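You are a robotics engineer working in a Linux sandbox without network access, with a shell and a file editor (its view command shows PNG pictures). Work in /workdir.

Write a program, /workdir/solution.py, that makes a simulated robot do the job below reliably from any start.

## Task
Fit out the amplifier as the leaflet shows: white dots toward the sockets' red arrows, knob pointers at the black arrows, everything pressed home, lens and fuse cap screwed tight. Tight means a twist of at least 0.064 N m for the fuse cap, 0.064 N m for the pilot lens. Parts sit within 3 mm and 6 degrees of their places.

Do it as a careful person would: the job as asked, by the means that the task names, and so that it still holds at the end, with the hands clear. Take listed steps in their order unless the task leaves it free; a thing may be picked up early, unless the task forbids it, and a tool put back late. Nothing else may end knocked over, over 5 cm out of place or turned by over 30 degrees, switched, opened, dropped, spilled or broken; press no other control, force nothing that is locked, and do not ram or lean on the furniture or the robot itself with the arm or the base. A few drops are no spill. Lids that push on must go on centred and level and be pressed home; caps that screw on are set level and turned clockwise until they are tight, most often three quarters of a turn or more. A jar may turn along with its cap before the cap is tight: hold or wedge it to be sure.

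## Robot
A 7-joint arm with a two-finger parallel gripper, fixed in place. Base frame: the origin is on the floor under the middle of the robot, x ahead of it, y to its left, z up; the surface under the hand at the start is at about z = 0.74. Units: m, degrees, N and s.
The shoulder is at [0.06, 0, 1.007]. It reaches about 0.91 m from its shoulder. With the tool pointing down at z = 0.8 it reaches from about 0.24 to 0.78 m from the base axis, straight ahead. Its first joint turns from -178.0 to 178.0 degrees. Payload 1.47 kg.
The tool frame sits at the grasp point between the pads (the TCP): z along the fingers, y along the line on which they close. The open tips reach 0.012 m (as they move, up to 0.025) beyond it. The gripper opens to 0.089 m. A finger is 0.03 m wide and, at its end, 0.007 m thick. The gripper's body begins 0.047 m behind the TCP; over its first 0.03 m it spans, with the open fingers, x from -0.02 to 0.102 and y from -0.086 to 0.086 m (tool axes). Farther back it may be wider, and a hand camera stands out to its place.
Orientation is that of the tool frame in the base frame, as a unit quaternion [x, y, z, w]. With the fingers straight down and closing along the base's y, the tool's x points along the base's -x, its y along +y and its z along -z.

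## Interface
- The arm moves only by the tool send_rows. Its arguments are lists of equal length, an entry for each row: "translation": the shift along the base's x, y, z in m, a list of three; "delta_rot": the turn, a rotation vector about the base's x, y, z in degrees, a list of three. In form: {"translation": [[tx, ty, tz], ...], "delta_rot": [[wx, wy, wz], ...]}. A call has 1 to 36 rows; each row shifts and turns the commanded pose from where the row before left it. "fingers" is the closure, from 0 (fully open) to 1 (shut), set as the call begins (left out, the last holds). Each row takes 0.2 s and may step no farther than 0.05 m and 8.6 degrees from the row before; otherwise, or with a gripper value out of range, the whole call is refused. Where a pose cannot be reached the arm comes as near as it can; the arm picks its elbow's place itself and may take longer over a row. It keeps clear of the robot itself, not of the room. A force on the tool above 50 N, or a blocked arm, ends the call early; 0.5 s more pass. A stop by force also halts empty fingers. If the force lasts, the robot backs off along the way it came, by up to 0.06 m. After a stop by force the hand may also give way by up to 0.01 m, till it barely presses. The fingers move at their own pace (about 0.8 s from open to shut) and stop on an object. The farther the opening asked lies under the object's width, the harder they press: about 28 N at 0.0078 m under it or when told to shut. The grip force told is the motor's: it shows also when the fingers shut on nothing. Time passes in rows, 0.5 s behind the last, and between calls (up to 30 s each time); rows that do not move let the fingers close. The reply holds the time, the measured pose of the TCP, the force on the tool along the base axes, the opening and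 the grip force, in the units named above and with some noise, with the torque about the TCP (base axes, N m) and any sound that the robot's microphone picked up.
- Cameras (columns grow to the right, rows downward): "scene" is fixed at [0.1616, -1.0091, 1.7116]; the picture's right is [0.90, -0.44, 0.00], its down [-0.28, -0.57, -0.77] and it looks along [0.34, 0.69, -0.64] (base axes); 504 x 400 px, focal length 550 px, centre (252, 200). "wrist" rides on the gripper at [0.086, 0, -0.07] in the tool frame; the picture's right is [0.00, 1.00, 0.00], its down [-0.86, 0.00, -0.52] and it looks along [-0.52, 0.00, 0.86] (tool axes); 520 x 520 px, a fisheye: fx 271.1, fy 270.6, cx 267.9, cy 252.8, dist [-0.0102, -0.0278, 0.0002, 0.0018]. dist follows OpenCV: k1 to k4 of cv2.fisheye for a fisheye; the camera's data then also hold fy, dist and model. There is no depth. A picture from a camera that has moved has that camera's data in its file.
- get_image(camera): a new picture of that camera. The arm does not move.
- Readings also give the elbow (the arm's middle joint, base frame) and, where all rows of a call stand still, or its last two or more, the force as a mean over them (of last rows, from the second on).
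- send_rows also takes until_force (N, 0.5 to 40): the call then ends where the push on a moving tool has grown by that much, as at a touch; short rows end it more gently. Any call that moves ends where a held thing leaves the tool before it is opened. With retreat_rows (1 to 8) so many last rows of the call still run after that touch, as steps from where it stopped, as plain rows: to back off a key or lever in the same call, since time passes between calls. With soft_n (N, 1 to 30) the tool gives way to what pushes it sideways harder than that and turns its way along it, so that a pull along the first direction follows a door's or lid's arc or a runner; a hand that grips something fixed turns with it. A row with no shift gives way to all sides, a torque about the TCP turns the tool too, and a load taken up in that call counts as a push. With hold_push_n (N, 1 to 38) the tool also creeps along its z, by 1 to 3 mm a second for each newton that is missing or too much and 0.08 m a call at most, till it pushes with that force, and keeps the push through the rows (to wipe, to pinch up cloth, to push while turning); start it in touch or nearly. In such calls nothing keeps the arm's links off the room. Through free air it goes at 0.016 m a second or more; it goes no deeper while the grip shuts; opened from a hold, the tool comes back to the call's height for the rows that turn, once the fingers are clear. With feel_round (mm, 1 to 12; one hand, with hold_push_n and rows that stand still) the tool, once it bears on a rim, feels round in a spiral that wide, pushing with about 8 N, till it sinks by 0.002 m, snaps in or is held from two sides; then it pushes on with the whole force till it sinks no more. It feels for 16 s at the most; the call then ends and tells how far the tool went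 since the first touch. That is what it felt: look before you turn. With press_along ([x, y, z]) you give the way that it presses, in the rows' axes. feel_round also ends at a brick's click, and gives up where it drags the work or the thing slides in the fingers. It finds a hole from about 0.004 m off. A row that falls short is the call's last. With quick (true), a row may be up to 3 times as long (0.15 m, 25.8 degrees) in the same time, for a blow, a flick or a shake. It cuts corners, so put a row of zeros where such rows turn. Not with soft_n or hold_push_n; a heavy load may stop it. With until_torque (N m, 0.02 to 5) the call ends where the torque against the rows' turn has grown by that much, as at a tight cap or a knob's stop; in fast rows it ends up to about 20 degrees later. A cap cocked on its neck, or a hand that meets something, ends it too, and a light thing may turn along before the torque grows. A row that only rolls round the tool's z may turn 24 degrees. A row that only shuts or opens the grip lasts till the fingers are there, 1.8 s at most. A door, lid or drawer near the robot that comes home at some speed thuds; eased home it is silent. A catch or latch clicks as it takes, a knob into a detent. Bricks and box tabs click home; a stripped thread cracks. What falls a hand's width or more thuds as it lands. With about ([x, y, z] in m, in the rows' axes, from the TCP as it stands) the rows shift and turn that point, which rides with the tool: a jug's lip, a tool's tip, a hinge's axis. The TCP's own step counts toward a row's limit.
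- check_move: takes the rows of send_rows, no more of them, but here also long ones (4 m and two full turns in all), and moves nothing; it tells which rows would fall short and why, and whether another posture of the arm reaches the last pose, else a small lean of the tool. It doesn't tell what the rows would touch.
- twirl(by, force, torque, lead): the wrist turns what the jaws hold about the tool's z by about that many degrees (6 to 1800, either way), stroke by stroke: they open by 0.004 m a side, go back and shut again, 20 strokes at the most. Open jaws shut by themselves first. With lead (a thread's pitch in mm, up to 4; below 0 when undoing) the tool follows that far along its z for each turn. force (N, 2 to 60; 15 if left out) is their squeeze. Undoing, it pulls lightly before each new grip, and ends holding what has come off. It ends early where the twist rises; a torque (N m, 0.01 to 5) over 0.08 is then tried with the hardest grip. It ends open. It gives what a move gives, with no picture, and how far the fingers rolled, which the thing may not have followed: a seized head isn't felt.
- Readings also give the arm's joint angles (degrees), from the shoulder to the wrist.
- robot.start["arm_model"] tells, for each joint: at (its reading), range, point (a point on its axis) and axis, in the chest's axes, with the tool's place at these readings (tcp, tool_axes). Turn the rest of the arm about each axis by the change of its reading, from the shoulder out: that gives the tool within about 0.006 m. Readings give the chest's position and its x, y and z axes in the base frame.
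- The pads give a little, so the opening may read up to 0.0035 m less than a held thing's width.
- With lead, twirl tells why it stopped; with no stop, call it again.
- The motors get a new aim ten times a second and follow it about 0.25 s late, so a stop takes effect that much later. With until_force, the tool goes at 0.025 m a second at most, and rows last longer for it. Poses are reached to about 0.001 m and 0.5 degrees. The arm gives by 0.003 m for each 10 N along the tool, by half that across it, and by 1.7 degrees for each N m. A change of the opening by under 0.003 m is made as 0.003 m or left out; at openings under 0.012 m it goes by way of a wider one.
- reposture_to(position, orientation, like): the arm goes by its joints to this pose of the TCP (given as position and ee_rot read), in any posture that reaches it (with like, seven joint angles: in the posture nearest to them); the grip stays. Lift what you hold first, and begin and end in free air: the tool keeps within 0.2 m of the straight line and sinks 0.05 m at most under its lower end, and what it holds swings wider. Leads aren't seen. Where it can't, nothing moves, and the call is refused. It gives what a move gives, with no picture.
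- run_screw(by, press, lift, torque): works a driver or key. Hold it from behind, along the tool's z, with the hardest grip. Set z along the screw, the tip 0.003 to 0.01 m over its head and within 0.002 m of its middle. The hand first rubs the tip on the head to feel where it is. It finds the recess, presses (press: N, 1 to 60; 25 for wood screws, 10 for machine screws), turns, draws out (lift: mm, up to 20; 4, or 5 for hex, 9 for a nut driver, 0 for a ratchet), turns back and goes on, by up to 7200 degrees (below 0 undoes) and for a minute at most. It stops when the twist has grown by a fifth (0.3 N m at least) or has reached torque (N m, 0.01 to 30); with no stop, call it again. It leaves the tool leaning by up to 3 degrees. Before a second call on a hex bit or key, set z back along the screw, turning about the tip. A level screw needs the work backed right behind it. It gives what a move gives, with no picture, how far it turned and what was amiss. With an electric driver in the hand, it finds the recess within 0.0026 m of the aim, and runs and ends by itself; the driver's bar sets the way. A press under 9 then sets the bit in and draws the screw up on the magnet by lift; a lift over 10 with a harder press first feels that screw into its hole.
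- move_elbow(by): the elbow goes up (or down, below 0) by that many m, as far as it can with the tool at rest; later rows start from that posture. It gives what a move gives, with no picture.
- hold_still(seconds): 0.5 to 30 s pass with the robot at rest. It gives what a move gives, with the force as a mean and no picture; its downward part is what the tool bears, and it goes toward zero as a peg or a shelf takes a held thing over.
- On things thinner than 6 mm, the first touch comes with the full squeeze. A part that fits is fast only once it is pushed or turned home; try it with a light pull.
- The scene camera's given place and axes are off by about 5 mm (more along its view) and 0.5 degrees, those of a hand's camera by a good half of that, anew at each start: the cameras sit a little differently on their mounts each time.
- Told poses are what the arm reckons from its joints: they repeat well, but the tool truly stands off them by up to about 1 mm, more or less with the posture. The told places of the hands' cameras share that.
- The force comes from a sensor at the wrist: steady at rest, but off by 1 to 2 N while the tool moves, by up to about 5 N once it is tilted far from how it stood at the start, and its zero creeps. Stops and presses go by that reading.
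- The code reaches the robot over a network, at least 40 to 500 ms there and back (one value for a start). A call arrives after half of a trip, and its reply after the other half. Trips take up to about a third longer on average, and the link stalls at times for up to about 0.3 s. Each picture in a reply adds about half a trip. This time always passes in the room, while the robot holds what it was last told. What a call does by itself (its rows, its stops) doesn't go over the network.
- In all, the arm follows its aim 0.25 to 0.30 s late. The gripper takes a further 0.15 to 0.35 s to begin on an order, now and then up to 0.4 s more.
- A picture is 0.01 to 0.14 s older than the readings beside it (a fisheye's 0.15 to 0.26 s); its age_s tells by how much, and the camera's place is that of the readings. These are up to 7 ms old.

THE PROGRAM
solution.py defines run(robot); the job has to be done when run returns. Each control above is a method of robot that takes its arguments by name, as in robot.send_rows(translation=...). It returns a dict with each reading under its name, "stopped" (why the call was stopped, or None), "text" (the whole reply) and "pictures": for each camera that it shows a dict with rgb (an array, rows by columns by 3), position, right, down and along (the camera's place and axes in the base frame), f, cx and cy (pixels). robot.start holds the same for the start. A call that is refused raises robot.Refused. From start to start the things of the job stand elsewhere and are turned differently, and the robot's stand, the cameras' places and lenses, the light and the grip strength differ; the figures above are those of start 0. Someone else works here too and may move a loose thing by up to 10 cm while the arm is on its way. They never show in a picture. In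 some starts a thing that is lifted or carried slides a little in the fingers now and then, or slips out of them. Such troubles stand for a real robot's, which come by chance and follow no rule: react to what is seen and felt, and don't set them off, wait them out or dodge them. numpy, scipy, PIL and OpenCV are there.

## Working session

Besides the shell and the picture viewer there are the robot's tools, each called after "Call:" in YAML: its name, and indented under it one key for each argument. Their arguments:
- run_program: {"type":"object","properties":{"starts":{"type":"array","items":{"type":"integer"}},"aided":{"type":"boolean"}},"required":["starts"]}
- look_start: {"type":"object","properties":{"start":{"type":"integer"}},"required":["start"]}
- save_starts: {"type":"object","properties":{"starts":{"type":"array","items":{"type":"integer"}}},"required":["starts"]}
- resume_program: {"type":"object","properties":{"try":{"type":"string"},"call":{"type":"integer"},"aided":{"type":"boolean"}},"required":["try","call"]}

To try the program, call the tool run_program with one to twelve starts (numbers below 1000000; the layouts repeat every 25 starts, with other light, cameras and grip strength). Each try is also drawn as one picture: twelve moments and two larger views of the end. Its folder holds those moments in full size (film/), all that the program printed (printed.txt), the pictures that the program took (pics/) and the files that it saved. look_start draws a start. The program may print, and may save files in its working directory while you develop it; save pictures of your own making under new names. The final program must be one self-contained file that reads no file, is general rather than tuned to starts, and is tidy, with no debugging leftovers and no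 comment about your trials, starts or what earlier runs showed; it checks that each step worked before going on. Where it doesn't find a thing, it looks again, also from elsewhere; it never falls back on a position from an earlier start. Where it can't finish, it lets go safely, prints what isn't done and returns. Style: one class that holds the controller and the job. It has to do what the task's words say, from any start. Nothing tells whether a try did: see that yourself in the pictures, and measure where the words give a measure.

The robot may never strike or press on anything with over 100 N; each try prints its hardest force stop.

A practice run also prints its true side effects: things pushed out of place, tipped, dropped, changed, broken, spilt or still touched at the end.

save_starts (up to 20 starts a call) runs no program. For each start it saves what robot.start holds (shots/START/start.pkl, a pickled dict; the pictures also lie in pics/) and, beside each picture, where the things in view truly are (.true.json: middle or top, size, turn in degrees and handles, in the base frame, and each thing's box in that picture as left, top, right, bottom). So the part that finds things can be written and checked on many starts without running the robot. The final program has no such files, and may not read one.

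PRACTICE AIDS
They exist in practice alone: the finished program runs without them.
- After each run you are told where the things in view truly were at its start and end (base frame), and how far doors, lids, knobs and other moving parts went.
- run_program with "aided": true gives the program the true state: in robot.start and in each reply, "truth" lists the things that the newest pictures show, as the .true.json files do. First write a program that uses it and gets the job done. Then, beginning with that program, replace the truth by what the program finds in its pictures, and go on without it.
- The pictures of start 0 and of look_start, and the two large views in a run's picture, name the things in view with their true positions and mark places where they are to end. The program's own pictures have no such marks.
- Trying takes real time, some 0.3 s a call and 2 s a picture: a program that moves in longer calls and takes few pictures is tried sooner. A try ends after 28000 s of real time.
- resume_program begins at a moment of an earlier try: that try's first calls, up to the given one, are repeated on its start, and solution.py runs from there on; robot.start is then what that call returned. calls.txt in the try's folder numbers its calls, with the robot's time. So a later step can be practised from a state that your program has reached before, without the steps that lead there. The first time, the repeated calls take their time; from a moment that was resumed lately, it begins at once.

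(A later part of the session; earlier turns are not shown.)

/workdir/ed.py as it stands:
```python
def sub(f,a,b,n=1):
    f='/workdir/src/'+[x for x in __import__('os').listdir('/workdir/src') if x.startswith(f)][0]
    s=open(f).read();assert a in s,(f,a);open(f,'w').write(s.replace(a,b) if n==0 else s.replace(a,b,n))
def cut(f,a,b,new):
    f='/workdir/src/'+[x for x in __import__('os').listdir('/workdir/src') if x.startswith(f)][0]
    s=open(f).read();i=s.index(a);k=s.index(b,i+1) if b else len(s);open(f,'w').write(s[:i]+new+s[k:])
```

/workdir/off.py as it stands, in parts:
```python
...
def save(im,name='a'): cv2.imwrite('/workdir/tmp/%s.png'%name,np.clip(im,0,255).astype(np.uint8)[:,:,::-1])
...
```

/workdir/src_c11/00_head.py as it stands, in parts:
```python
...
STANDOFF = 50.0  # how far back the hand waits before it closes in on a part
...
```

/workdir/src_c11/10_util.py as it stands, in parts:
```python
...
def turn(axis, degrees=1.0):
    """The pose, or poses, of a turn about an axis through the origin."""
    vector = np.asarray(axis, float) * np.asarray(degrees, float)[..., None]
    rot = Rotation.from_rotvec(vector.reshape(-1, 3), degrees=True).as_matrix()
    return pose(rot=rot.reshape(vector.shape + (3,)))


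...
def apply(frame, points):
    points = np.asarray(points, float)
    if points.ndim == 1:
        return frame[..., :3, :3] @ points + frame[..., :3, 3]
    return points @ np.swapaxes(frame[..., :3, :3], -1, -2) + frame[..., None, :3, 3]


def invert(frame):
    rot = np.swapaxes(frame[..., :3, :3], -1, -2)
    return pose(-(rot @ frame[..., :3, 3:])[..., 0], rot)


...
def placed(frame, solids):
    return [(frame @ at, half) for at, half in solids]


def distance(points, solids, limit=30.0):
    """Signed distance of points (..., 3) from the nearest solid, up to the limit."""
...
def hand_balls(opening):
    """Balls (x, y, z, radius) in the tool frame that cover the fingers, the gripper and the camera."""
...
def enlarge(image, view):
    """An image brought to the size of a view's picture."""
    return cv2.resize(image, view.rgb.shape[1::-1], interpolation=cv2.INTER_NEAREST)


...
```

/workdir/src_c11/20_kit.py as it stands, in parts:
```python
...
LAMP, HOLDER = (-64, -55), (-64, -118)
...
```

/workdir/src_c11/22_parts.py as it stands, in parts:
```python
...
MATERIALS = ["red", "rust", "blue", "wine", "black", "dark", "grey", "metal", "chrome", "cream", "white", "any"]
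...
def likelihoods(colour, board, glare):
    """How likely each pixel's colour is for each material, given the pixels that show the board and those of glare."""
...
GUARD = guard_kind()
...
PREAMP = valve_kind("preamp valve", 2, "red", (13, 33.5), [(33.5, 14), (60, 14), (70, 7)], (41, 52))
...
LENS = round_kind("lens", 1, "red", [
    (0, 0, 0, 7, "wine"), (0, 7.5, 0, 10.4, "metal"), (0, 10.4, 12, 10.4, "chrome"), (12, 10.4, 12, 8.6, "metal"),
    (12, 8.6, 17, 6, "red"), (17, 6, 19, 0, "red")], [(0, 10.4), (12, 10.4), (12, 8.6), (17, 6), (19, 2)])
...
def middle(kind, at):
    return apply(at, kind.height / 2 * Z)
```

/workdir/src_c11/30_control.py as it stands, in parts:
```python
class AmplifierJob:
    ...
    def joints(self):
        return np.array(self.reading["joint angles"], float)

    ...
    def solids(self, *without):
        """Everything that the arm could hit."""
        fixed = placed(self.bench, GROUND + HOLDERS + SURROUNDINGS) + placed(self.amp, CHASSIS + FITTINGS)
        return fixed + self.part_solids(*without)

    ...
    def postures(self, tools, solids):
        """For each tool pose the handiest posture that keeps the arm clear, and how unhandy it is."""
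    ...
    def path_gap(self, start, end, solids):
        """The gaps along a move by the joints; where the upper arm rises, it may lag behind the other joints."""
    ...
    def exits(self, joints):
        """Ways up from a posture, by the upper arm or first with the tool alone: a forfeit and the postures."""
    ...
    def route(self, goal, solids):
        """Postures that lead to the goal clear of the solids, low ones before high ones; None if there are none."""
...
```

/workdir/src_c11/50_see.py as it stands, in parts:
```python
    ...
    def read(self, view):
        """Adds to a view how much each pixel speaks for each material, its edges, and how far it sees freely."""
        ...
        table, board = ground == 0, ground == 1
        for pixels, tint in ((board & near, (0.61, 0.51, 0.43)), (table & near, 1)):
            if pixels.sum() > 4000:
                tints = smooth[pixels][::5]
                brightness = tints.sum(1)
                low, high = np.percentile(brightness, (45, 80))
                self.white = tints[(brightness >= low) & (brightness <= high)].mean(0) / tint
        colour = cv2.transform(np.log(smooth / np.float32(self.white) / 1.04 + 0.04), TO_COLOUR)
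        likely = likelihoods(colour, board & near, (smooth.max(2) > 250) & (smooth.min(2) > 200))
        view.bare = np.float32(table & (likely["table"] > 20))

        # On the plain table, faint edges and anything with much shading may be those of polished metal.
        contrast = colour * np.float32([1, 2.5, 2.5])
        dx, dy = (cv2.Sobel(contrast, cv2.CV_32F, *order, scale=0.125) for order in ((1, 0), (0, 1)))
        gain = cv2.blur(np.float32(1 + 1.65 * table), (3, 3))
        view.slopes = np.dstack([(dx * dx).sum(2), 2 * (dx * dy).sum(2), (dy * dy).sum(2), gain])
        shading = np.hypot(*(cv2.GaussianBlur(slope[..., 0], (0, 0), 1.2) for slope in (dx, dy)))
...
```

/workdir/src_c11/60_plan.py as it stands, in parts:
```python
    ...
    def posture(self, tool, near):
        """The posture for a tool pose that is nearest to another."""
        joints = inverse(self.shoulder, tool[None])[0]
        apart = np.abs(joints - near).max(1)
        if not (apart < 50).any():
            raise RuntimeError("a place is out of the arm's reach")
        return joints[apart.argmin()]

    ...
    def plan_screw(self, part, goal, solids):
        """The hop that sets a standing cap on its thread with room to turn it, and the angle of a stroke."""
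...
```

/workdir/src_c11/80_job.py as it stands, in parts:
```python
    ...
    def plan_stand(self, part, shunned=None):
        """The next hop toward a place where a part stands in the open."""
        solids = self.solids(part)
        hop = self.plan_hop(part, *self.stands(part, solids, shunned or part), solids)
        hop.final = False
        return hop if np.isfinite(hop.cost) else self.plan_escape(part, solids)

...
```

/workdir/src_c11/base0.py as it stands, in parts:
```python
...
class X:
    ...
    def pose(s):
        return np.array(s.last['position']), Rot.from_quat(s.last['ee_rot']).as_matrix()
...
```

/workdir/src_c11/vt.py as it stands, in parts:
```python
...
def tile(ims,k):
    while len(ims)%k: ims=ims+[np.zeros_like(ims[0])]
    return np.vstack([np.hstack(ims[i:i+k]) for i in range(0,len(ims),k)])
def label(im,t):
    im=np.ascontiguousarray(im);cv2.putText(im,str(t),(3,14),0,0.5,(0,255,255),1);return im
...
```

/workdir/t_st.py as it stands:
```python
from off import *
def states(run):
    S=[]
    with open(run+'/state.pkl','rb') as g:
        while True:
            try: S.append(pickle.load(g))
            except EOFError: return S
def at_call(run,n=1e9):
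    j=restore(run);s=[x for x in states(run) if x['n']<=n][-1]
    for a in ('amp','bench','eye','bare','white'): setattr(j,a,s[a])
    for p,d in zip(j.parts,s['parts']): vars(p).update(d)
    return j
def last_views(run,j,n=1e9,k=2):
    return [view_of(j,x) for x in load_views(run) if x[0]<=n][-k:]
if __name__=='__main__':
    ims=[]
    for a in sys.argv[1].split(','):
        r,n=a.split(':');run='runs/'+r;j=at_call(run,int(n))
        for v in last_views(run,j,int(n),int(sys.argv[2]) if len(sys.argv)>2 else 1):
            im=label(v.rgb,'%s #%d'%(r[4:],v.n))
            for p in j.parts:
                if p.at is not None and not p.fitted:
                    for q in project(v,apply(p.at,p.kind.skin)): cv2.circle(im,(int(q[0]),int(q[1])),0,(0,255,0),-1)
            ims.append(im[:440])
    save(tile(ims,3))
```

```bash
cd /workdir && cat t_sur.py off.py; cat src/40_camera.py | sed -n 1,75p
```

```text
from t_det import *
def truths(j,V):
    T={}
    for v in V:
        for t in v.truth or []:
            if t['name'] in NAMES: T[(t['name'],tuple(np.round(np.array(t['centre'])/.003)))]=t
    return list(T.values())
def compare(j,T,tol=4):
    o=[]
    for p in j.parts:
        if p.at is None: o.append(p.kind.name+' NONE');continue
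        c=[t for t in T if NAMES[t['name']] is p.kind]
        if not c: continue
        t=min(c,key=lambda t:np.linalg.norm(told(j,t)-middle(p.kind,p.at)));e=np.linalg.norm(told(j,t)-middle(p.kind,p.at));tl=lean(p.at[:3,2])
        if e>tol or abs(tl-t['tilt'])>8 or p.quality<.35: o.append('%s e%.0f t%.0f/%d q%.2f'%(p.kind.name[:5],e,tl,t['tilt'],p.quality))
    return o
def plan_image(j,V):
    P=plan_view(j.bench@pose((20,0,755)),290,540,1.);tot=0;W=1e-9
    for v in V:
        px=project(v,P);a=v.pose[:3,3]-P;d=np.linalg.norm(a,axis=-1);w=(sample(v.depth,px)>d-70)*(a[...,2]/d)**30+1e-12
        tot=tot+w[...,None]*sample(v.rgb,px);W=W+w
    im=label(tot/W[...,None],'')
    for p in j.parts:
        if p.at is None: continue
        for q in apply(invert(j.bench)@p.at,p.kind.skin): cv2.circle(im,(int(q[1]+540),int(q[0]+270)),0,(0,255,0),-1)
        q=apply(invert(j.bench)@p.at,0*Z);cv2.putText(im,p.kind.name[:3],(int(q[1]+540),int(q[0]+270)),0,.4,(255,0,255))
    return im
if __name__=='__main__':
  ims=[]
  for r in RUNS:
    s=r.split('start')[1]
    if sys.argv[1]!='a' and s not in sys.argv[1].split(','): continue
    j=restore(r);V=[view_of(j,x) for x in load_views(r)[5:11]];t0=time.time()
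    j.take_stock(V);pickle.dump(j.bare,open(f'tmp/bare{s}.pkl','wb'));print(len(j.bare),apply(invert(j.bench),j.table_spots(j.parts[1],3)[:,:3,3])[:,:2].round().tolist(),end=' ')
    print(s,'%.0fs'%(time.time()-t0),compare(j,truths(j,V)),flush=True);ims.append(plan_image(j,V))
    pickle.dump([p.at for p in j.parts],open(f'tmp/sur{s}.pkl','wb'))
  save(tile(ims[:4],2))
import glob,sys,pickle,json,time,os
exec(''.join(open(f).read() for f in sorted(glob.glob('/workdir/src/[0-8]*.py'))))
np.set_printoptions(precision=1,suppress=True,linewidth=200)
cv2.setNumThreads(1)
class Fake:
    class Refused(Exception): pass
    def __init__(s,start): s.start=start
def load_views(run):
    out=[]
    with open(run+'/views.pkl','rb') as f:
        while True:
            try: out.append(pickle.load(f))
            except EOFError: return out
def tile(ims,k):
    h=max(i.shape[0] for i in ims);w=max(i.shape[1] for i in ims)
    ims=[np.pad(i,((0,h-i.shape[0]),(0,w-i.shape[1]),(0,0))) for i in ims]
    while len(ims)%k: ims=ims+[np.zeros_like(ims[0])]
    return np.vstack([np.hstack(ims[i:i+k]) for i in range(0,len(ims),k)])
def label(im,t,y=14):
    im=np.ascontiguousarray(np.clip(im,0,255).astype(np.uint8));cv2.putText(im,str(t),(3,y),0,0.45,(255,255,0),1);return im
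def save(im,name='a'): cv2.imwrite('/workdir/tmp/%s.png'%name,np.clip(im,0,255).astype(np.uint8)[:,:,::-1])
def restore(run):
    j=AmplifierJob(Fake(pickle.load(open(run+'/start.pkl','rb'))))
    if os.path.exists(run+'/cal.pkl'):
        j.amp,j.eye=pickle.load(open(run+'/cal.pkl','rb'));j.bench=j.amp
    return j
def view_of(j,rec):
    j.reading=rec[2];v=j.make_view(list(rec[1]['pictures'].values())[0]);v.truth=rec[1].get('truth');v.n=rec[0];return v
RUNS=sorted(glob.glob('/workdir/runs/012_start*'),key=lambda r:int(r.split('start')[1]))
def close_views(run):
    """[(truth, [views])] of a survey run"""
    j=restore(run);L=load_views(run);todo=pickle.load(open(run+'/todo.pkl','rb'));k=11;out=[]
    for t in todo:
        if 'cartridge' in t['name']: continue
        n=2 if max(t['size'])>0.05 or 'lens' in t['name'] else 1
        out.append((t,[view_of(j,x) for x in L[k:k+n]]));k+=n
    return j,out
def billboard(v,c,size,n=300,up=None,ticks=0):
    d=unit(v.pose[:3,3]-c);f=along(c,d,v.pose[:3,1] if up is None else -np.asarray(up,float))
    P=plan_view(f,size/2,size/2,size/(n-1));px=project(v,P).astype(np.float32)
    im=label(cv2.remap(v.rgb,px[...,0],px[...,1],cv2.INTER_CUBIC),'')
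    if ticks:
        for a in np.arange(-20,21)*ticks:
            for b in np.arange(-20,21)*ticks:
                cv2.circle(im,(int(round((n-1)*(.5+a/size))),int(round((n-1)*(.5+b/size)))),1,(255,0,0) if a==0 or b==0 else (0,255,0),-1)
    return im

    # ------------------------------------------------------------------------------ cameras

    @staticmethod
    def camera_pose(picture):
        axes = Rotation.from_matrix(np.transpose([picture["right"], picture["down"], picture["along"]]))
        return pose(1000 * np.array(picture["position"]), axes.as_matrix())

    def make_view(self, picture):
        """A picture with its camera's data, and a mask of the pixels that show the room."""
        rgb = np.asarray(picture["rgb"], np.float32)
        told, on_hand = self.camera_pose(picture), picture.get("model") == "fisheye"
        view = SimpleNamespace(rgb=rgb, told=told, pose=told @ self.eye if on_hand else told, fx=picture["f"],
                               fy=picture.get("fy", picture["f"]), cx=picture["cx"], cy=picture["cy"],
                               dist=picture["dist"] if on_hand else None, tool=self.tool())
        mask = np.ones(rgb.shape[:2], np.uint8)
        if on_hand:
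            dark = cv2.blur(rgb.max(2), (3, 3)) < 6
            labels = cv2.connectedComponents(dark.astype(np.uint8))[1]
            corners = np.isin(labels, labels[[0, 0, -1, -1], [0, -1, 0, -1]]) & dark
            mask[cv2.dilate(corners.astype(np.uint8), np.ones((9, 9))) > 0] = 0
            for side in (-1, 1):
                inner = np.vstack([grid((-16, 16), (0, 8), (0, -20)), grid((-16, 16), (0, 13), (-21, -40))]).T
                for corner in (inner[:, :3], inner[:, 3:], np.transpose(grid((-18, 18), (0, 45), (-40, -90)))):
                    edge = (corner + [0, self.width() / 2 - 1, fingertips(self.width()) + 1]) * [1, side, 1]
                    hull = cv2.convexHull(project(view, apply(view.tool, edge)).astype(np.int32))
                    cv2.fillConvexPoly(mask, hull, 0)
            mask[int(project(view, apply(view.tool, (20, 0, -45)))[1]) - 4:] = 0
        view.mask = mask.astype(np.float32)
        return view

    def snap(self, camera="wrist"):
        self.rest()
        return self.make_view(self.robot.get_image(camera=camera)["pictures"][camera])

    def look(self, target, reach, solids, sight=-Z, apart_from=(), spin=None, aims=((-0.3, 0, 1),)):
        """Takes a picture of the target from about that far and along about that line of sight.

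        The aims are the directions from the camera, in the tool's axes, in which the target may lie.
        """
        choices = grid(np.arange(0, 360, 30), (0, 15, 30, 45), (1, 1.25, 1.6), np.arange(0, 360, 30), range(len(aims)))
        azimuth, slant, extra, roll, aim = (choice[(choices[1] > 0) | (choices[0] == 0)] for choice in choices)
        lines = (along((0, 0, 0), sight) @ turn(Z, azimuth) @ turn(Y, slant))[:, :3, 2]
        eyes = target - (reach * extra)[:, None] * lines
        tools = along(eyes, lines, level(roll)) @ invert(along(self.mount[:3, 3], np.array(aims)[aim.astype(int)]))
        joints, cost = self.postures(tools, solids)
        cost += slant / 12 + (extra - 1) * 5 + np.maximum(lean(-tools[:, :3, 2]) - 45, 0) / 15 + 0.3 * (aim > 0)
        cost += np.where(clearance(tools, np.vstack([hand_balls(self.opening), self.load]), solids) < 15, np.inf, 0)
        rays = np.linspace(eyes, target - 45 * lines, 14, axis=1)
        cost += 0.4 * np.maximum(15 - distance(rays, solids).min(1), 0)
        for view in apart_from:
            apart = np.degrees(np.arccos(np.clip(lines @ unit(target - view.pose[:3, 3]), -1, 1)))
            cost += np.maximum(32 - apart, 0) / 4
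        if spin is not None:
            cost += np.abs(wrap(joints[:, 6] - spin)) / 20
        best = np.argmin(cost)
        if not np.isfinite(cost[best]):
            raise RuntimeError("no place for the camera")
        self.travel(joints[best], solids)
        return self.snap()

    # ------------------------------------------------------------------------------ finding the kit

    @staticmethod
    def match_chassis(view, centre, radius, yaws, step):
        """The best fit of the chassis's top to a view near a place: its score and pose."""
        x, y = plan_view(np.eye(4), 96, 160, step)[..., :2].transpose(2, 0, 1)
        model = np.tile(np.float32([75, 90, 110]), x.shape + (1,))
        model[(x > PANEL[0]) & (x < PANEL[1]) & (np.abs(y) < PANEL[3])] = 215, 200, 155
        model[(x > 37) & (x < 89) & (np.abs(np.abs(y) - 111) < 35)] = 40, 40, 42
        for sx, sy in SOCKETS:
            model[np.hypot(x - sx, y - sy) < 17] = 190, 185, 172
        model, best = cv2.GaussianBlur(model, (0, 0), 1.0), (-1.0, None)
        for yaw in yaws:
            frame = pose((centre[0], centre[1], 0)) @ turn(Z, yaw)
```

```bash
cd /workdir && sed -n 916,946p runs/036_start137/log.txt | cut -c1-150; sed -n 1096,1125p runs/036_start137/log.txt | cut -c1-150; python t_st.py 036_start144:1337 2;  cp tmp/a.png tmp/b.png
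```

```text
< confirm True  
   #816 t1492 send_ K[ -75.7 -309.3  776.4] F[ 0.  -0.3  0.2] w28.8/0 {'until_force': 7} 
   #817 t1494 send_ K[ -75.7 -309.2  776.3] F[ 0.  -0.3  0.2] w20.8/23 {'fingers': 0.867} 
   #818 t1496 send_ K[ -75.8 -308.7  816.7] F[ 0.  -0.4 -0.3] w20.8/22 {'until_force': 15} 
   #819 t1500 swing K[ -53. -331.  971.] q[ -43   15    1   99   12   60 -137] dq0 
   #820 t1503 swing K[ -75.  -63. 1019.] q[-16 -23   1 138  14  44 -50] dq1 
   #821 t1504 swing K[-79. -62. 943.] q[-15 -13   0 138  14  44 -50] dq0 
   #822 t1505 swing K[-62. -54. 876.] q[-13  -3   1 140  18  32 -52] dq1 
   #823 t1507 send_ K[-62.6 -54.4 851.1] F[-0.1 -0.4  0.1] w20.8/23 {'until_force': 5} 
   #824 t1510 send_ K[-62.3 -54.2 840.8] F[-0.2 -0.1  0.6] w20.8/23 {'until_force': 4} ["stopped in row 12: the force on the tool changed by as much a
< lower  above 5.5 
   #825 t1512 send_ K[-60.9 -54.  843.5] F[-0.4  0.  -0.5] w20.8/22 {'until_force': 4} ["stopped in row 5: the force on the tool changed by as much as
   #826 t1514 send_ K[-63.  -54.4 841.1] F[0.2 0.2 0.6] w20.8/22 {'until_force': 4} ["stopped in row 10: the force on the tool changed by as much as w
   #827 t1516 send_ K[-63.  -56.3 842.2] F[-0.2 -0.3  0.7] w20.8/23 {'until_force': 4} ["stopped in row 7: the force on the tool changed by as much as
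   #828 t1519 send_ K[-62.6 -52.8 840.3] F[-0.3 -0.7  0.5] w20.8/22 {'until_force': 4} ["stopped in row 9: the force on the tool changed by as much as
   #829 t1520 send_ K[-62.6 -52.9 840.2] F[-0.6 -0.4  2.4] w20.8/22  
   #830 t1524 send_ K[-62.2 -54.8 839.2] F[-2.4 -1.3  0.4] w20.8/23 {'until_torque': 0.1} 
   #831 t1527 send_ K[-61.3 -54.5 845.2] F[-0.1 -0.2 -0.1] w20.8/23 {'until_force': 4} 
   #832 t1530 send_ K[-62.2 -53.2 845.5] F[ 0.  -0.3  0.1] w20.8/22  
   #833 t1531 send_ K[-60.4 -53.2 849.5] F[-2.6  0.3  0.9] w20.8/22 {'until_force': 4} ["stopped in row 4: the force on the tool changed by as much as
   #834 t1535 send_ K[-64.4 -55.5 842.2] F[-0.1 -0.2  0.6] w20.8/23 {'until_force': 4} ["stopped in row 14: the force on the tool changed by as much a
   #835 t1536 send_ K[-61.2 -54.2 845.6] F[-1.2  0.5  0.4] w20.8/22 {'until_force': 4} ["stopped in row 5: the force on the tool changed by as much as
   #836 t1539 send_ K[-63.7 -53.9 841.2] F[ 0.6 -0.1  0.1] w20.8/23 {'until_force': 4} ["stopped in row 10: the force on the tool changed by as much a
   #837 t1541 send_ K[-62.2 -53.  840.7] F[-0.4 -0.3  0.4] w20.8/23 {'until_force': 4} ["stopped in row 8: the force on the tool changed by as much as
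   #838 t1543 send_ K[-62.7 -56.4 842.3] F[-0.4 -0.4  0.8] w20.8/22 {'until_force': 4} ["stopped in row 7: the force on the tool changed by as much as
   #839 t1545 send_ K[-60.9 -54.4 846.7] F[-0.8  0.5  0.2] w20.8/23 {'until_force': 4} ["stopped in row 3: the force on the tool changed by as much as
   #840 t1548 send_ K[-66.9 -57.  842.3] F[-0.5 -0.1  0.6] w20.8/22 {'until_force': 4} ["stopped in row 12: the force on the tool changed by as much a
   #841 t1549 send_ K[-61.  -53.4 846. ] F[-1.7  0.7  0. ] w20.8/22 {'until_force': 4} ["stopped in row 3: the force on the tool changed by as much as
   #842 t1552 send_ K[-68.4 -57.6 842.2] F[-0.2 -0.2  0.5] w20.8/23 {'until_force': 4} ["stopped in row 10: the force on the tool changed by as much a
! screw_on the lens didn't catch its thread
> recover call 842
   #972 t1794 swing K[-177.  395.  893.] q[  42   10    3  117   12   54 -143] dq1 
   #973 t1797 swing K[ -74.  -63. 1020.] q[-15 -22   0 138  14  44 -49] dq0 
   #974 t1798 swing K[-78. -62. 944.] q[-15 -12   0 138  14  44 -49] dq0 
   #975 t1799 swing K[-61. -54. 875.] q[-13  -3   1 140  18  32 -52] dq1 
   #976 t1801 send_ K[-61.8 -54.1 851.5] F[-0.7  0.   0.3] w20.8/22 {'until_force': 5} 
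   #977 t1804 send_ K[-62.1 -53.7 841.3] F[-1.   0.2  0.3] w20.8/22 {'until_force': 4} ["stopped in row 12: the force on the tool changed by as much a
< lower  above 5.4 
   #978 t1806 send_ K[-60.9 -53.5 845.8] F[-1.7  0.9  0. ] w20.8/23 {'until_force': 4} ["stopped in row 4: the force on the tool changed by as much as
   #979 t1808 send_ K[-62.6 -54.3 841.5] F[-0.8  0.4  0.9] w20.8/22 {'until_force': 4} ["stopped in row 12: the force on the tool changed by as much a
   #980 t1810 send_ K[-61.8 -56.9 843.1] F[-0.9  0.2  0.8] w20.8/22 {'until_force': 4} ["stopped in row 7: the force on the tool changed by as much as
   #981 t1813 send_ K[-62.2 -52.4 841.6] F[-1.  -0.1  0.6] w20.8/22 {'until_force': 4} ["stopped in row 9: the force on the tool changed by as much as
   #982 t1814 send_ K[-61.  -52.2 846.5] F[-3.   1.3  0.5] w20.8/22 {'until_force': 4} ["stopped in row 3: the force on the tool changed by as much as
   #983 t1817 send_ K[-63.2 -55.8 843.1] F[-1.1  0.   0.9] w20.8/22 {'until_force': 4} ["stopped in row 10: the force on the tool changed by as much a
   #984 t1818 send_ K[-61.  -55.1 847.3] F[-2.3  0.7  0.8] w20.8/23 {'until_force': 4} ["stopped in row 4: the force on the tool changed by as much as
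   #985 t1822 send_ K[-62.8 -53.4 838.3] F[-0.5 -0.1  0.5] w20.8/22 {'until_force': 4} ["stopped in row 14: the force on the tool changed by as much a
   #986 t1823 send_ K[-62.8 -53.4 838.3] F[-1.3  0.3  2.7] w20.8/22  
   #987 t1827 send_ K[-62.8 -55.  838.2] F[-1.5 -0.4  3.1] w20.8/22 {'until_torque': 0.1} 
   #988 t1829 send_ K[-62.8 -55.  838.2] F[-0.8 -0.9  0.1] w20.8/22 {'until_force': 4} ["stopped in row 7: the force on the tool changed by as much as
   #989 t1830 send_ K[-62.  -54.3 838.1] F[-0.7  0.2  0.3] w28.8/0 {'fingers': 0.676} 
   #990 t1832 send_ K[-62.4 -54.  838. ] F[-0.8  0.1  0.2] w28.8/0  
   #992 t1835 send_ K[-62.7 -53.4 838. ] F[-1.2  1.   0.4] w20.8/22 {'fingers': 0.867} 
   #993 t1840 send_ K[-62.6 -55.  837.9] F[-1.3 -0.7  0.4] w20.8/22 {'until_torque': 0.09} 
STROKE 50 -0.002 [-1.2, -0.7, 0.3]
   #995 t1842 send_ K[-62.5 -55.  837.9] F[-0.8  0.1  0.2] w28.8/0 {'fingers': 0.676} 
   #996 t1845 send_ K[-62.4 -53.4 837.8] F[-0.7  0.1  0.1] w28.8/0  
   #998 t1847 send_ K[-62.4 -53.1 838.1] F[-1.2  1.1  0.3] w20.8/23 {'fingers': 0.867} 
   #999 t1852 send_ K[-62.7 -55.1 838.1] F[-1.5 -1.1  0.4] w20.8/22 {'until_torque': 0.09} 
STROKE 50 -0.003 [-1.2, -1.0, 0.0]
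   #1001 t1855 send_ K[-62.6 -55.  838.1] F[-0.8  0.1  0.2] w28.8/0 {'fingers': 0.676} 
   #1002 t1857 send_ K[-62.4 -53.8 838. ] F[-1.1  0.   0.1] w28.8/0  
```

View /workdir/tmp/b.png

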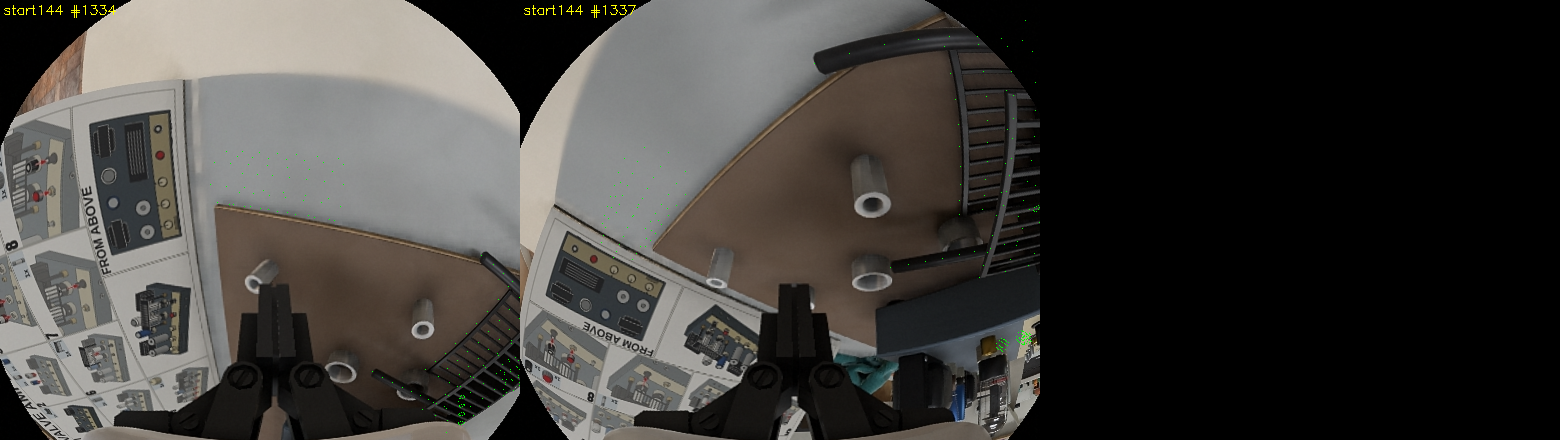

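```bash
cd /workdir && grep -hE "plan_screw lens" runs/03[56]_start*/log.txt | cut -c1-100 | sort | uniq -c | sort -k5 | head -40; for r in runs/03[56]_start* runs/02[78]_start*; do n=$(sed -n '/> screw_on lens/,/> screw_on fuse/p' $r/log.txt | sed -n '/< lower/,/STROKE/p' | grep -c "until_force': 4}"); echo -n "${r#runs/}:$n "; done; echo; cat > tmp/n3.py <<'E'
from t_st import *
run='runs/036_start137'
j=at_call(run,811)
p=[q for q in j.parts if q.kind is LENS][0]
goal=j.amp@pose((*LAMP,807))
hop=j.plan_screw(p,goal,j.solids(p))
print(hop.cost,hop.stroke)
G=[q for q in j.parts if q.kind is GUARD][0]
for a in (0,-25,-50):
    tool=pose(goal[:3,3])@turn(Z,a)@pose(-goal[:3,3])@hop.end@hop.hold
    k=invert(j.amp)@tool
    print(a,k[:3].T.round(2).tolist())
    for op in (20.8,28.8):
        B=hand_balls(op)
        d=distance(apply(pose(5*Z)@tool,B[:,:3]),placed(G.at,G.kind.solids),99)-B[:,3]
        for i in np.argsort(d)[:3]: print('   ',op,B[i],d[i].round(1),apply(k,B[i,:3]))
print(invert(j.amp)@G.at)
E
PYTHONPATH=.:$PYTHONPATH python tmp/n3.py; grep -n "MOVED valve guard" runs/036_start137/log.txt
```

```text
      1 < plan_screw lens hop(12.4/11.1 final) lean 15>15 end K[-64. -55. 816.] pitch 15 50.0 
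      1 < plan_screw lens hop(12.4/11.2 final) lean 15>15 end K[-64. -55. 816.] pitch 15 45.0 
      1 < plan_screw lens hop(12.5/10.8 final) lean 15>15 end K[-64. -55. 816.] pitch 15 50.0 
      1 < plan_screw lens hop(12.6/10.8 final) lean 15>15 end K[-64. -55. 816.] pitch 15 45.0 
      1 < plan_screw lens hop(12.6/10.8 final) lean 15>15 end K[-64. -55. 816.] pitch 15 50.0 
      1 < plan_screw lens hop(12.6/10.9 final) lean 15>15 end K[-64. -55. 816.] pitch 15 45.0 
      1 < plan_screw lens hop(12.7/10.9 final) lean 15>15 end K[-64. -55. 816.] pitch 15 50.0 
      1 < plan_screw lens hop(12.8/10.9 final) lean 15>15 end K[-64. -55. 816.] pitch 15 50.0 
      2 < plan_screw lens hop(12.8/11.0 final) lean 15>15 end K[-64. -55. 816.] pitch 15 45.0 
      1 < plan_screw lens hop(12.8/11.0 final) lean 15>15 end K[-64. -55. 816.] pitch 15 50.0 
      1 < plan_screw lens hop(12.8/11.2 final) lean 15>15 end K[-64. -55. 816.] pitch 15 50.0 
      1 < plan_screw lens hop(12.9/11.0 final) lean 15>15 end K[-64. -55. 816.] pitch 15 50.0 
      1 < plan_screw lens hop(12.9/11.1 final) lean 15>15 end K[-64. -55. 816.] pitch 15 45.0 
      1 < plan_screw lens hop(12.9/11.1 final) lean 15>15 end K[-64. -55. 816.] pitch 15 50.0 
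      2 < plan_screw lens hop(12.9/11.2 final) lean 15>15 end K[-64. -55. 816.] pitch 15 50.0 
      1 < plan_screw lens hop(13.0/11.1 final) lean 15>15 end K[-64. -55. 816.] pitch 15 45.0 
      2 < plan_screw lens hop(13.0/11.1 final) lean 15>15 end K[-64. -55. 816.] pitch 15 50.0 
      1 < plan_screw lens hop(13.0/11.2 final) lean 15>15 end K[-64. -55. 816.] pitch 15 50.0 
      1 < plan_screw lens hop(13.0/11.2 final) lean 15>15 end K[-64. -55. 817.] pitch 15 50.0 
      1 < plan_screw lens hop(13.0/11.3 final) lean 15>15 end K[-64. -55. 816.] pitch 15 50.0 
      2 < plan_screw lens hop(13.1/11.2 final) lean 15>15 end K[-64. -55. 816.] pitch 15 50.0 
      1 < plan_screw lens hop(13.1/11.3 final) lean 15>15 end K[-64. -55. 816.] pitch 15 50.0 
      2 < plan_screw lens hop(13.2/11.4 final) lean 15>15 end K[-64. -55. 816.] pitch 15 50.0 
      1 < plan_screw lens hop(13.8/11.3 final) lean 15>15 end K[-64. -55. 816.] pitch 15 50.0 
      1 < plan_screw lens hop(14.3/13.3 final) lean 0>0 end K[-64. -55. 816.] pitch 0 30.0 
      1 < plan_screw lens hop(14.3/13.4 final) lean 0>0 end K[-64. -55. 816.] pitch 0 30.0 
      1 < plan_screw lens hop(16.0/14.2 final) lean 15>15 end K[-64. -55. 816.] pitch 15 50.0 
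      1 < plan_screw lens hop(19.0/17.2 final) lean 15>15 end K[-64. -55. 816.] pitch 15 50.0 
      1 < plan_screw lens hop(22.1/20.3 final) lean 15>15 end K[-64. -55. 816.] pitch 15 50.0 
035_start11:8 035_start121:5 035_start122:2 035_start38:4 035_start39:2 035_start41:1 035_start43:10 035_start45:3 035_start46:0 035_start47:7 035_start6:2 035_start8:2 036_start125:6 036_start126:1 036_start127:7 036_start128:4 036_start129:6 036_start136:11 036_start137:58 036_start140:7 036_start142:9 036_start144:0 036_start146:5 036_start171:4 027_start25:12 027_start26:6 027_start27:3 027_start28:7 027_start29:22 027_start30:1 027_start31:2 027_start32:9 027_start33:2 027_start34:5 027_start35:2 027_start49:4 028_start36:2 028_start37:7 028_start38:28 028_start39:2 028_start40:2 028_start41:7 028_start42:20 028_start43:0 028_start44:2 028_start46:0 028_start47:0 028_start48:2 
13.314662270624899 50.0
0 [[0.88, 0.41, 0.26], [0.42, -0.91, 0.0], [0.23, 0.11, -0.97], [-62.02, -54.08, 835.69]]
    20.8 [ 14.  39. -56.  11.] 5.4 [-46.4 -89.8 893.4]
    20.8 [  0.   56.5 -45.6   9.5] 9.3 [ -48.8 -110.3  879.7]
    20.8 [  0.  28. -74.  27.] 11.4 [-67.5 -87.5 907.2]
    28.8 [ 14.  39. -56.  11.] 5.4 [-46.4 -89.8 893.4]
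    28.8 [  0.   59.8 -47.3   9.5] 8.3 [ -47.8 -113.4  881.3]
    28.8 [  8.   24.4 -19.6   8. ] 11.3 [-49.3 -75.1 856.7]
-25 [[0.97, -0.0, 0.26], [-0.0, -1.0, 0.0], [0.26, -0.0, -0.97], [-61.82, -55.0, 835.69]]
    20.8 [ 90.   0. -80.  22.] 15.3 [  4.4 -55.  936.3]
    20.8 [12.  13.9 -7.3  3.5] 18.7 [-52.1 -68.9 845.9]
    20.8 [ 12.  -13.9  -7.3   3.5] 18.7 [-52.1 -41.1 845.9]
    28.8 [ 90.   0. -80.  22.] 15.3 [  4.4 -55.  936.3]
    28.8 [ 12.  -17.9  -7.6   3.5] 18.8 [-52.2 -37.1 846.1]
    28.8 [12.  17.9 -7.6  3.5] 18.8 [-52.2 -72.9 846.1]
-50 [[0.88, -0.41, 0.26], [-0.42, -0.91, 0.0], [0.23, -0.11, -0.97], [-62.02, -55.92, 835.69]]
    20.8 [ 14. -39. -56.  11.] 5.4 [-46.4 -20.2 893.4]
    20.8 [  0. -28. -74.  27.] 11.4 [-67.5 -22.5 907.2]
    20.8 [  8.  -20.4 -19.3   8. ] 12.9 [-50.9 -38.6 856.4]
    28.8 [ 14. -39. -56.  11.] 5.4 [-46.4 -20.2 893.4]
    28.8 [  8.  -24.4 -19.6   8. ] 11.3 [-49.3 -34.9 856.7]
    28.8 [  0. -28. -74.  27.] 11.4 [-67.5 -22.5 907.2]
[[  0.  -1.   0.  -8.]
 [  1.   0.   0. -73.]
 [  0.   0.   1. 803.]
 [  0.   0.   0.   1.]]
812:MOVED valve guard [-194.4 -163.6  806.7] tilt 89 yaw -91.0 call 722
854:MOVED valve guard [ -8.2 -72.  854.7] tilt 0 yaw -90.0 call 761
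```

```bash
cd /workdir && for r in 036_start136 036_start142 036_start127 036_start140 035_start43 035_start11 028_start38 028_start42 027_start29; do echo "== $r $(grep 'plan_screw lens' runs/$r/log.txt | head -1 | awk '{print $NF}') $(grep 'MOVED pilot lens' runs/$r/log.txt | tail -1 | cut -c17-40)"; sed -n '/> screw_on lens/,/> screw_on fuse/p' runs/$r/log.txt | sed -n '/< confirm/,/STROKE/p' | grep -E "until_force': 4}|until_torque': 0.1}" | head -13 | sed -E 's/.*K\[([^]]*)\] F\[([^]]*)\].*(force|torque)'"'"'.*/\1 |\2 \3/' | tr -s ' ' | sed 's/force//' | paste -sd';' ; done
```

```text
== 036_start136 50.0  [-64.4 -54.3 816.6] til
-188.5 -315.2 767.5 |-0.1 0.1 0.5 ;-62.1 -54.2 840.9 |-0.1 -0.6 0. ;-62.4 -55.6 840.2 |-1.5 0. 0.3 torque;-61.8 -55.5 845.8 |-0.3 -0.4 0.1 ;-60.3 -53.3 849.4 |-0.6 0. -0.2 ;-63.3 -54.5 841.2 |-0.1 -0.1 0.7 ;-62.1 -55.6 842.4 |-0.1 -0.5 0.4 ;-62.3 -53.2 840.9 |-0.4 -0.5 0.9 ;-60.2 -52.4 845.1 |-2. -1.4 0.6 ;-63.2 -54.7 841.4 |0.2 0. 0.9 ;-61.3 -55.3 842.3 |-0.3 -0.5 0.4 ;-62.7 -53.8 838.1 | 0.6 -0.8 0.6 ;-62.9 -55.3 837.8 | 0.3 -1.3 3.3 torque
== 036_start142 50.0  [-65.3 -54.2 816.4] til
-62.7 -54.1 840.7 |-0.5 0. 1. ;-61.7 -54. 845.3 |-1.1 0.4 0.8 ;-63.3 -54.6 840.9 |-0.1 -0.2 0.7 ;-61.6 -56.3 842.2 |-0.2 -0.4 0.9 ;-62.5 -52.8 841. | 0.2 -0.5 0.7 ;-60.6 -52.6 845.1 |-0.4 0.3 0.9 ;-63.7 -55.1 841.6 |0.2 0.3 0.9 ;-61.3 -55.2 844.7 |-0.9 0.3 -0.6 ;-63.4 -53.8 837.6 | 0.5 -0.7 1. ;-63.5 -54.8 837.5 |-0.1 0.4 3.8 torque;-63.5 -54.8 837.5 |0.3 0. 0.5 
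== 036_start127 50.0  [-63.7 -54.7 817. ] til
-205.2 -303.7 765.8 |-0.2 0.6 0.3 ;-214.1 326.5 769. |0.2 0.5 0.7 ;-195.1 327.5 771. |0.2 0.3 1. ;-61.9 -54. 840.9 |-0.1 0.3 0.2 ;-62.2 -55.7 839.7 |0.2 0.4 0.2 torque;-61.8 -55.6 845.3 |0.4 0.2 0. ;-60.9 -53.6 841.6 |0. 0.5 0.4 ;-62.5 -54.1 837.6 |1.4 1.6 0.5 ;-62.9 -55.5 837.7 |3.4 2.8 2.6 torque;-62.8 -55.5 837.7 |2.9 1.8 1.5 
== 036_start140 50.0  [-64.4 -53.6 816.6] til
-190. -319.9 767.5 | 1.1 0.6 -1.3 ;-62.6 -54.4 841.6 | 1. 0.9 -1.5 ;-61.1 -53.9 845.4 | 0.4 1.8 -1.3 ;-63.1 -54.1 841. | 1. 0.7 -1.1 ;-63.6 -55.5 839.8 | 1.4 0.8 -1.7 torque;-63.4 -55.3 845.9 | 1.2 0.6 -1.8 ;-61.9 -56.1 842.8 | 1. 0.3 -0.9 ;-63.4 -53.4 838. | 1.1 0. -1.1 ;-63.3 -55.1 837.7 |-1.6 1.4 2.1 torque;-63.2 -55. 837.8 |-2.4 1.1 -2.2 
== 035_start43 50.0  [-63.4 -53.2 816.9] til
-62.2 -54.1 841.6 |-1. 0. -0.7 ;-61. -53.6 846.7 |-2.3 0.9 -1.2 ;-63.4 -54. 840.8 |-0.8 0.1 -0.3 ;-61.3 -56.5 842.1 |-0.7 -0.2 -0.4 ;-63.4 -53. 840.2 |-0.8 -0.4 -0.9 ;-63.3 -54.3 839.3 |-3.9 -1.1 -1.4 torque;-62.3 -53.6 845.3 |-0.8 -0.4 -1.4 ;-60.7 -53. 849.9 |-4.4 0.3 -0.1 ;-61.3 -52.5 851.4 |-1.7 0. -0.5 ;-60.4 -55.2 853.1 |-1. 0.2 -0.7 ;-63.7 -53.4 837.8 |-0.5 -0.6 -0.8 ;-63.8 -54. 837.3 |-0.7 -0.4 1.6 torque;-63.8 -54. 837.3 |-0.9 0.1 -1.7 
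== 035_start11 50.0  [-63.6 -53.4 816.8] til
-188. -314.8 767.9 | 0. -0.1 0.9 ;-62.3 -54.2 841. |-0.2 -0.3 0.5 ;-62.4 -55. 839.6 |-2.1 1.5 0.2 torque;-61.6 -55.8 845.6 |0. 0. 0. ;-61.3 -53.6 841.7 |-0.7 -0.1 0.5 ;-62.9 -54.3 841. |-0.5 0.2 1.1 ;-63.1 -55.1 839.7 |2.2 2.6 0.6 torque;-63.3 -55.4 846. |-0.4 -0.1 0.1 ;-62.4 -56.3 842.6 |-0.4 -0.3 0.9 ;-62.5 -53.4 837.9 |-0.1 -0.2 0.5 ;-62.7 -54.8 837.8 |-2.2 -1.9 3.6 torque;-62.7 -54.8 837.8 |-0.3 -1.1 0.4 
== 028_start38 50.0  [-65.1 -54.6 816.7] til
-188.7 -316.7 767.4 |0.1 0.1 0.3 ;-61.9 -54.2 841.3 | 0. -0.1 0.6 ;-61. -53. 843.9 |-0.7 -0.2 -0.9 ;-63.1 -54.4 840. |-0.2 0.4 -0.2 ;-63.1 -56.1 839. |-0.1 0.2 -0.1 torque;-63.2 -56.2 845.1 |-0.2 0. -0.2 ;-61.6 -56.1 842.3 |-0.2 0.1 0.5 ;-62.6 -52.9 841.3 |-0.5 -0.4 -0.2 ;-61.1 -51.8 846.2 |-3.3 0.5 0.5 ;-63.1 -55. 841.2 |-0.1 0.4 0. ;-61.1 -55.8 846.1 |-2.6 0.4 0.4 ;-62.8 -53.9 840.5 |-0.3 -0.4 -0.1 ;-63.1 -55.2 840. |-0.9 -1.1 -0.3 torque
== 028_start42 50.0  [-64.  -55.6 816.6] til
-61.9 -54.2 842.5 | 0.1 -0.1 0.4 ;-60.8 -53.6 847.3 | 0. -0.1 0.5 ;-61.6 -53.3 849.4 |-1.7 1. 2.6 ;-62.2 -56. 842.5 | 0.1 -0.1 0.4 ;-62.4 -53.1 842.6 | 0.2 -0.5 0.5 ;-60.9 -52. 846.7 |-3.1 0.5 0.8 ;-61.2 -52.2 849.3 | 0.1 -0.5 -0.2 ;-61.1 -52.5 851.6 |-2.3 1.4 1. ;-63.1 -55.2 840.9 |-0.1 0. 0.4 ;-63. -55.6 840.6 |-0.5 -1. -0.3 torque;-63. -55.4 845.6 |-0.2 -0.4 0. ;-61.4 -52.8 850.7 |-1.3 1.4 -0.1 ;-61. -55.1 851.8 |-0.3 0.1 -0.6 
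== 027_start29 45.0  [-64.5 -54.2 816.6] til
-198.5 -149.4 767.6 |-1.5 1.1 0.7 ;-62.1 -54.9 841.9 |-0.4 1.3 0.3 ;-61.4 -53.6 842. |-0.8 0.4 0.1 ;-62.6 -54.3 841.8 | 2.4 0.7 -1.1 ;-62.9 -56.3 843.8 |-1. 0.6 0.9 ;-63. -53.8 841.8 |-0.4 -0.7 0.4 ;-60.9 -51.7 845.3 |-3.3 1.2 0. ;-64.2 -55.8 843.6 |-0.4 0.9 0.1 ;-61. -55.3 846.5 |-0.6 1. -0.5 ;-63.8 -54.2 842.8 |0.4 0.6 0.4 ;-62.1 -52.4 842.8 |-0.4 -0.1 0.2 ;-63. -54.9 842.3 |-0.5 1.5 0. ;-60.5 -54. 846.5 |-3.8 0.4 0.3 
```

```bash
cd /workdir && cat > tmp/n4.py <<'E'
from t_st import *
run='runs/036_start144'
j=at_call(run,543)
v=last_views(run,j,543,1)[0]
j.aim=j.tool(); j.opening=36
for q in j.parts: print(q.kind.name, None if q.at is None else apply(invert(j.amp),middle(q.kind,q.at)).round(), q.fitted, end='; ')
p=min([q for q in j.parts if q.kind is PREAMP and q.at is not None],key=lambda q:apply(invert(j.amp),q.at[:3,3])[0])
hop=j.plan_stand(p)
tool=hop.start@hop.hold; so=tool@pose(-STANDOFF*Z); S=j.solids()
jj,c=j.postures(tool[None],S); g=j.posture(so,jj[0]); print('\n',j.joints(),g,c, j.path_gap(g,g,S)[0])
for a,down in j.exits(g):
    st=[g]+down
    print(a,[j.path_gap(b,a_,S).min().round(1) for a_,b in zip(st,st[1:])], down[-1].round() if down else '', j.path_gap(j.joints()-24*np.eye(7)[1],st[-1],S).min().round(1))
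print(j.route(g,S))
E
PYTHONPATH=.:$PYTHONPATH python tmp/n4.py; grep -c "no clear way" runs/03[56]*/printed.txt runs/02[78]*/printed.txt | grep -v ":0"; grep -hE "plan_screw fuse" runs/03[56]_start*/log.txt | awk '{print $5,$8,$NF}' | sort | uniq -c | head -30
```

```text
guard [ -34. -289.  770.] False; capacitor [ 62.  32. 845.] True; preamp valve None False; preamp valve [-193.  406.  755.] False; rectifier [ 62. -32. 855.] True; shield [-21. 336. 768.] False; shield [105. 292. 768.] False; knob [-63. 203. 756.] False; knob [-15. 210. 756.] False; knob [-83. 291. 756.] False; power valve [ 187. -219.  763.] False; power valve [-197. -393.  755.] False; fuse cap [-103. -263.  760.] False; lens [-248.  566.  750.] False; fuse [ -75. -210.  765.] False; 
 [ 34.    4.1   2.2 133.9  18.2  35.5 111.9] [ 57.2  75.4   0.   38.3 -29.4 122.5 149.6] [0.5] 8.508255004882812
0 []  -37.8
5 [np.float64(-4.3)] [ 57.  70.   0.  38. -29. 123. 150.] -33.1
10 [np.float64(-15.1)] [ 57.  65.   0.  38. -29. 123. 150.] -32.0
16 [np.float64(-16.6)] [ 57.  59.   0.  38. -29. 123. 150.] -22.1
24 [np.float64(-16.6)] [ 57.  51.   0.  38. -29. 123. 150.] 3.0
36 [np.float64(-18.6)] [ 57.  39.   0.  38. -29. 123. 150.] 20.0
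20 [np.float64(-0.8)] [ 58.  68.   0.  40. -31. 127. 147.] -25.8
35 [np.float64(-0.8), np.float64(-10.6)] [ 58.  58.   0.  40. -31. 127. 147.] -14.4
49 [np.float64(-0.8), np.float64(-11.6)] [ 58.  44.   0.  40. -31. 127. 147.] 20.0
None
runs/036_start144/printed.txt:4
      1 final) end 45.0
     24 final) end 70.0
```

```bash
cd /workdir && cat > tmp/e1.py <<'E'
from ed import *
sub('50','''        likely = likelihoods(colour, board & near,''','''        plain = np.float32(table & (view.depth > 0) & (np.abs(colour) < (0.6, 0.1, 0.1)).all(2))[::4, ::4, None]
        sums = cv2.GaussianBlur(np.dstack([plain, plain * colour[::4, ::4, 1:]]), (0, 0), 11)
        colour[..., 1:] -= table[..., None] * enlarge(sums[..., 1:] / (sums[..., :1] + 0.02), view)  # the light's tint
        likely = likelihoods(colour, board & near,''')
E
python tmp/e1.py; cat > tmp/v1.py <<'E'
from t_st import *
ims=[]
for r,n in (('036_start127',34),('036_start127',1266),('036_start127',31),('036_start144',1334)):
    run='runs/'+r;j=at_call(run,n if n>100 else 45);v=last_views(run,j,n,1)[0]
    j.read(v)
    ims.append(label(np.dstack([v.votes[MATERIALS.index(k)] for k in ('cream','any','metal')])*255*[1,0,1]+80,r)[:400])
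    ims.append(v.rgb[:400])
save(tile(ims,4))
E
PYTHONPATH=.:$PYTHONPATH python tmp/v1.py; cat t_res.py | head -30; cat t_det.py | head -20
```

```text
# surveys of full runs against the truth
from t_sur import *
import glob
for r in sorted(sum([glob.glob('runs/%s'%a) for a in sys.argv[1:]],[])):
    j=restore(r);V=[view_of(j,x) for x in load_views(r)[5:11]]
    j.take_stock(V);print(r[5:],' '.join('%s%.2f%s'%(p.kind.name[:3],p.quality,'*') for p in j.parts[:-1] if p.at is None or p.quality<p.kind.least+.05),compare(j,truths(j,V),8)[:-1],flush=True)
from off import *
NAMES={'plug-in capacitor':CAPACITOR,'rectifier valve':RECTIFIER,'preamp valve':PREAMP,'power valve':POWER,'valve shield':SHIELD,'valve guard':GUARD,'fuse cap':CAP,'pilot lens':LENS,'pointer knob':KNOB}
def centre(k,at): return apply(at,k.height/2*Z)
def told(j,t):
    a=round(heading(j.amp[:,0])/45)*45
    o=np.array([491,-378,0]) if a==-45 else np.round(j.amp[:3,3]*[1,1,0]/5)*5
    return apply(j.amp@invert(pose(o)@turn(Z,a)),1000*np.array(t['centre']))
def draw(v,k,at,size=None,n=200):
    c=centre(k,at);size=size or (1.5*k.height+20 if k.round else 190)
    im=billboard(v,c,size,n);f=along(c,unit(v.pose[:3,3]-c),v.pose[:3,1])
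    a=along(at[:3,3],at[:3,2],v.pose[:3,3]-c) if k.round else at
    P=apply(a,k.edges[:,:3] if k.round else k.spots[:-60,:3]);e=apply(invert(f),v.pose[:3,3]);L=apply(invert(f),P);L=e+(L-e)*(e[2]/(e[2]-L[:,2]))[:,None]
    for p in L: cv2.circle(im,(int(round((n-1)*(.5+p[1]/size))),int(round((n-1)*(.5+p[0]/size)))),0,(0,255,0),-1)
    p=apply(invert(f),at[:3,3]);cv2.circle(im,(int((n-1)*(.5+p[1]/size)),int((n-1)*(.5+p[0]/size))),2,(255,0,255),-1)
    return im
if __name__=='__main__':
    ims=[];out={};E={}
    for s in ('0,1,2,3,4,7,9,10,13,14,15,18' if sys.argv[1]=='a' else sys.argv[1]).split(','):
        j,C=close_views(f'runs/012_start{s}')
        for i,(t,V) in enumerate(C):
```

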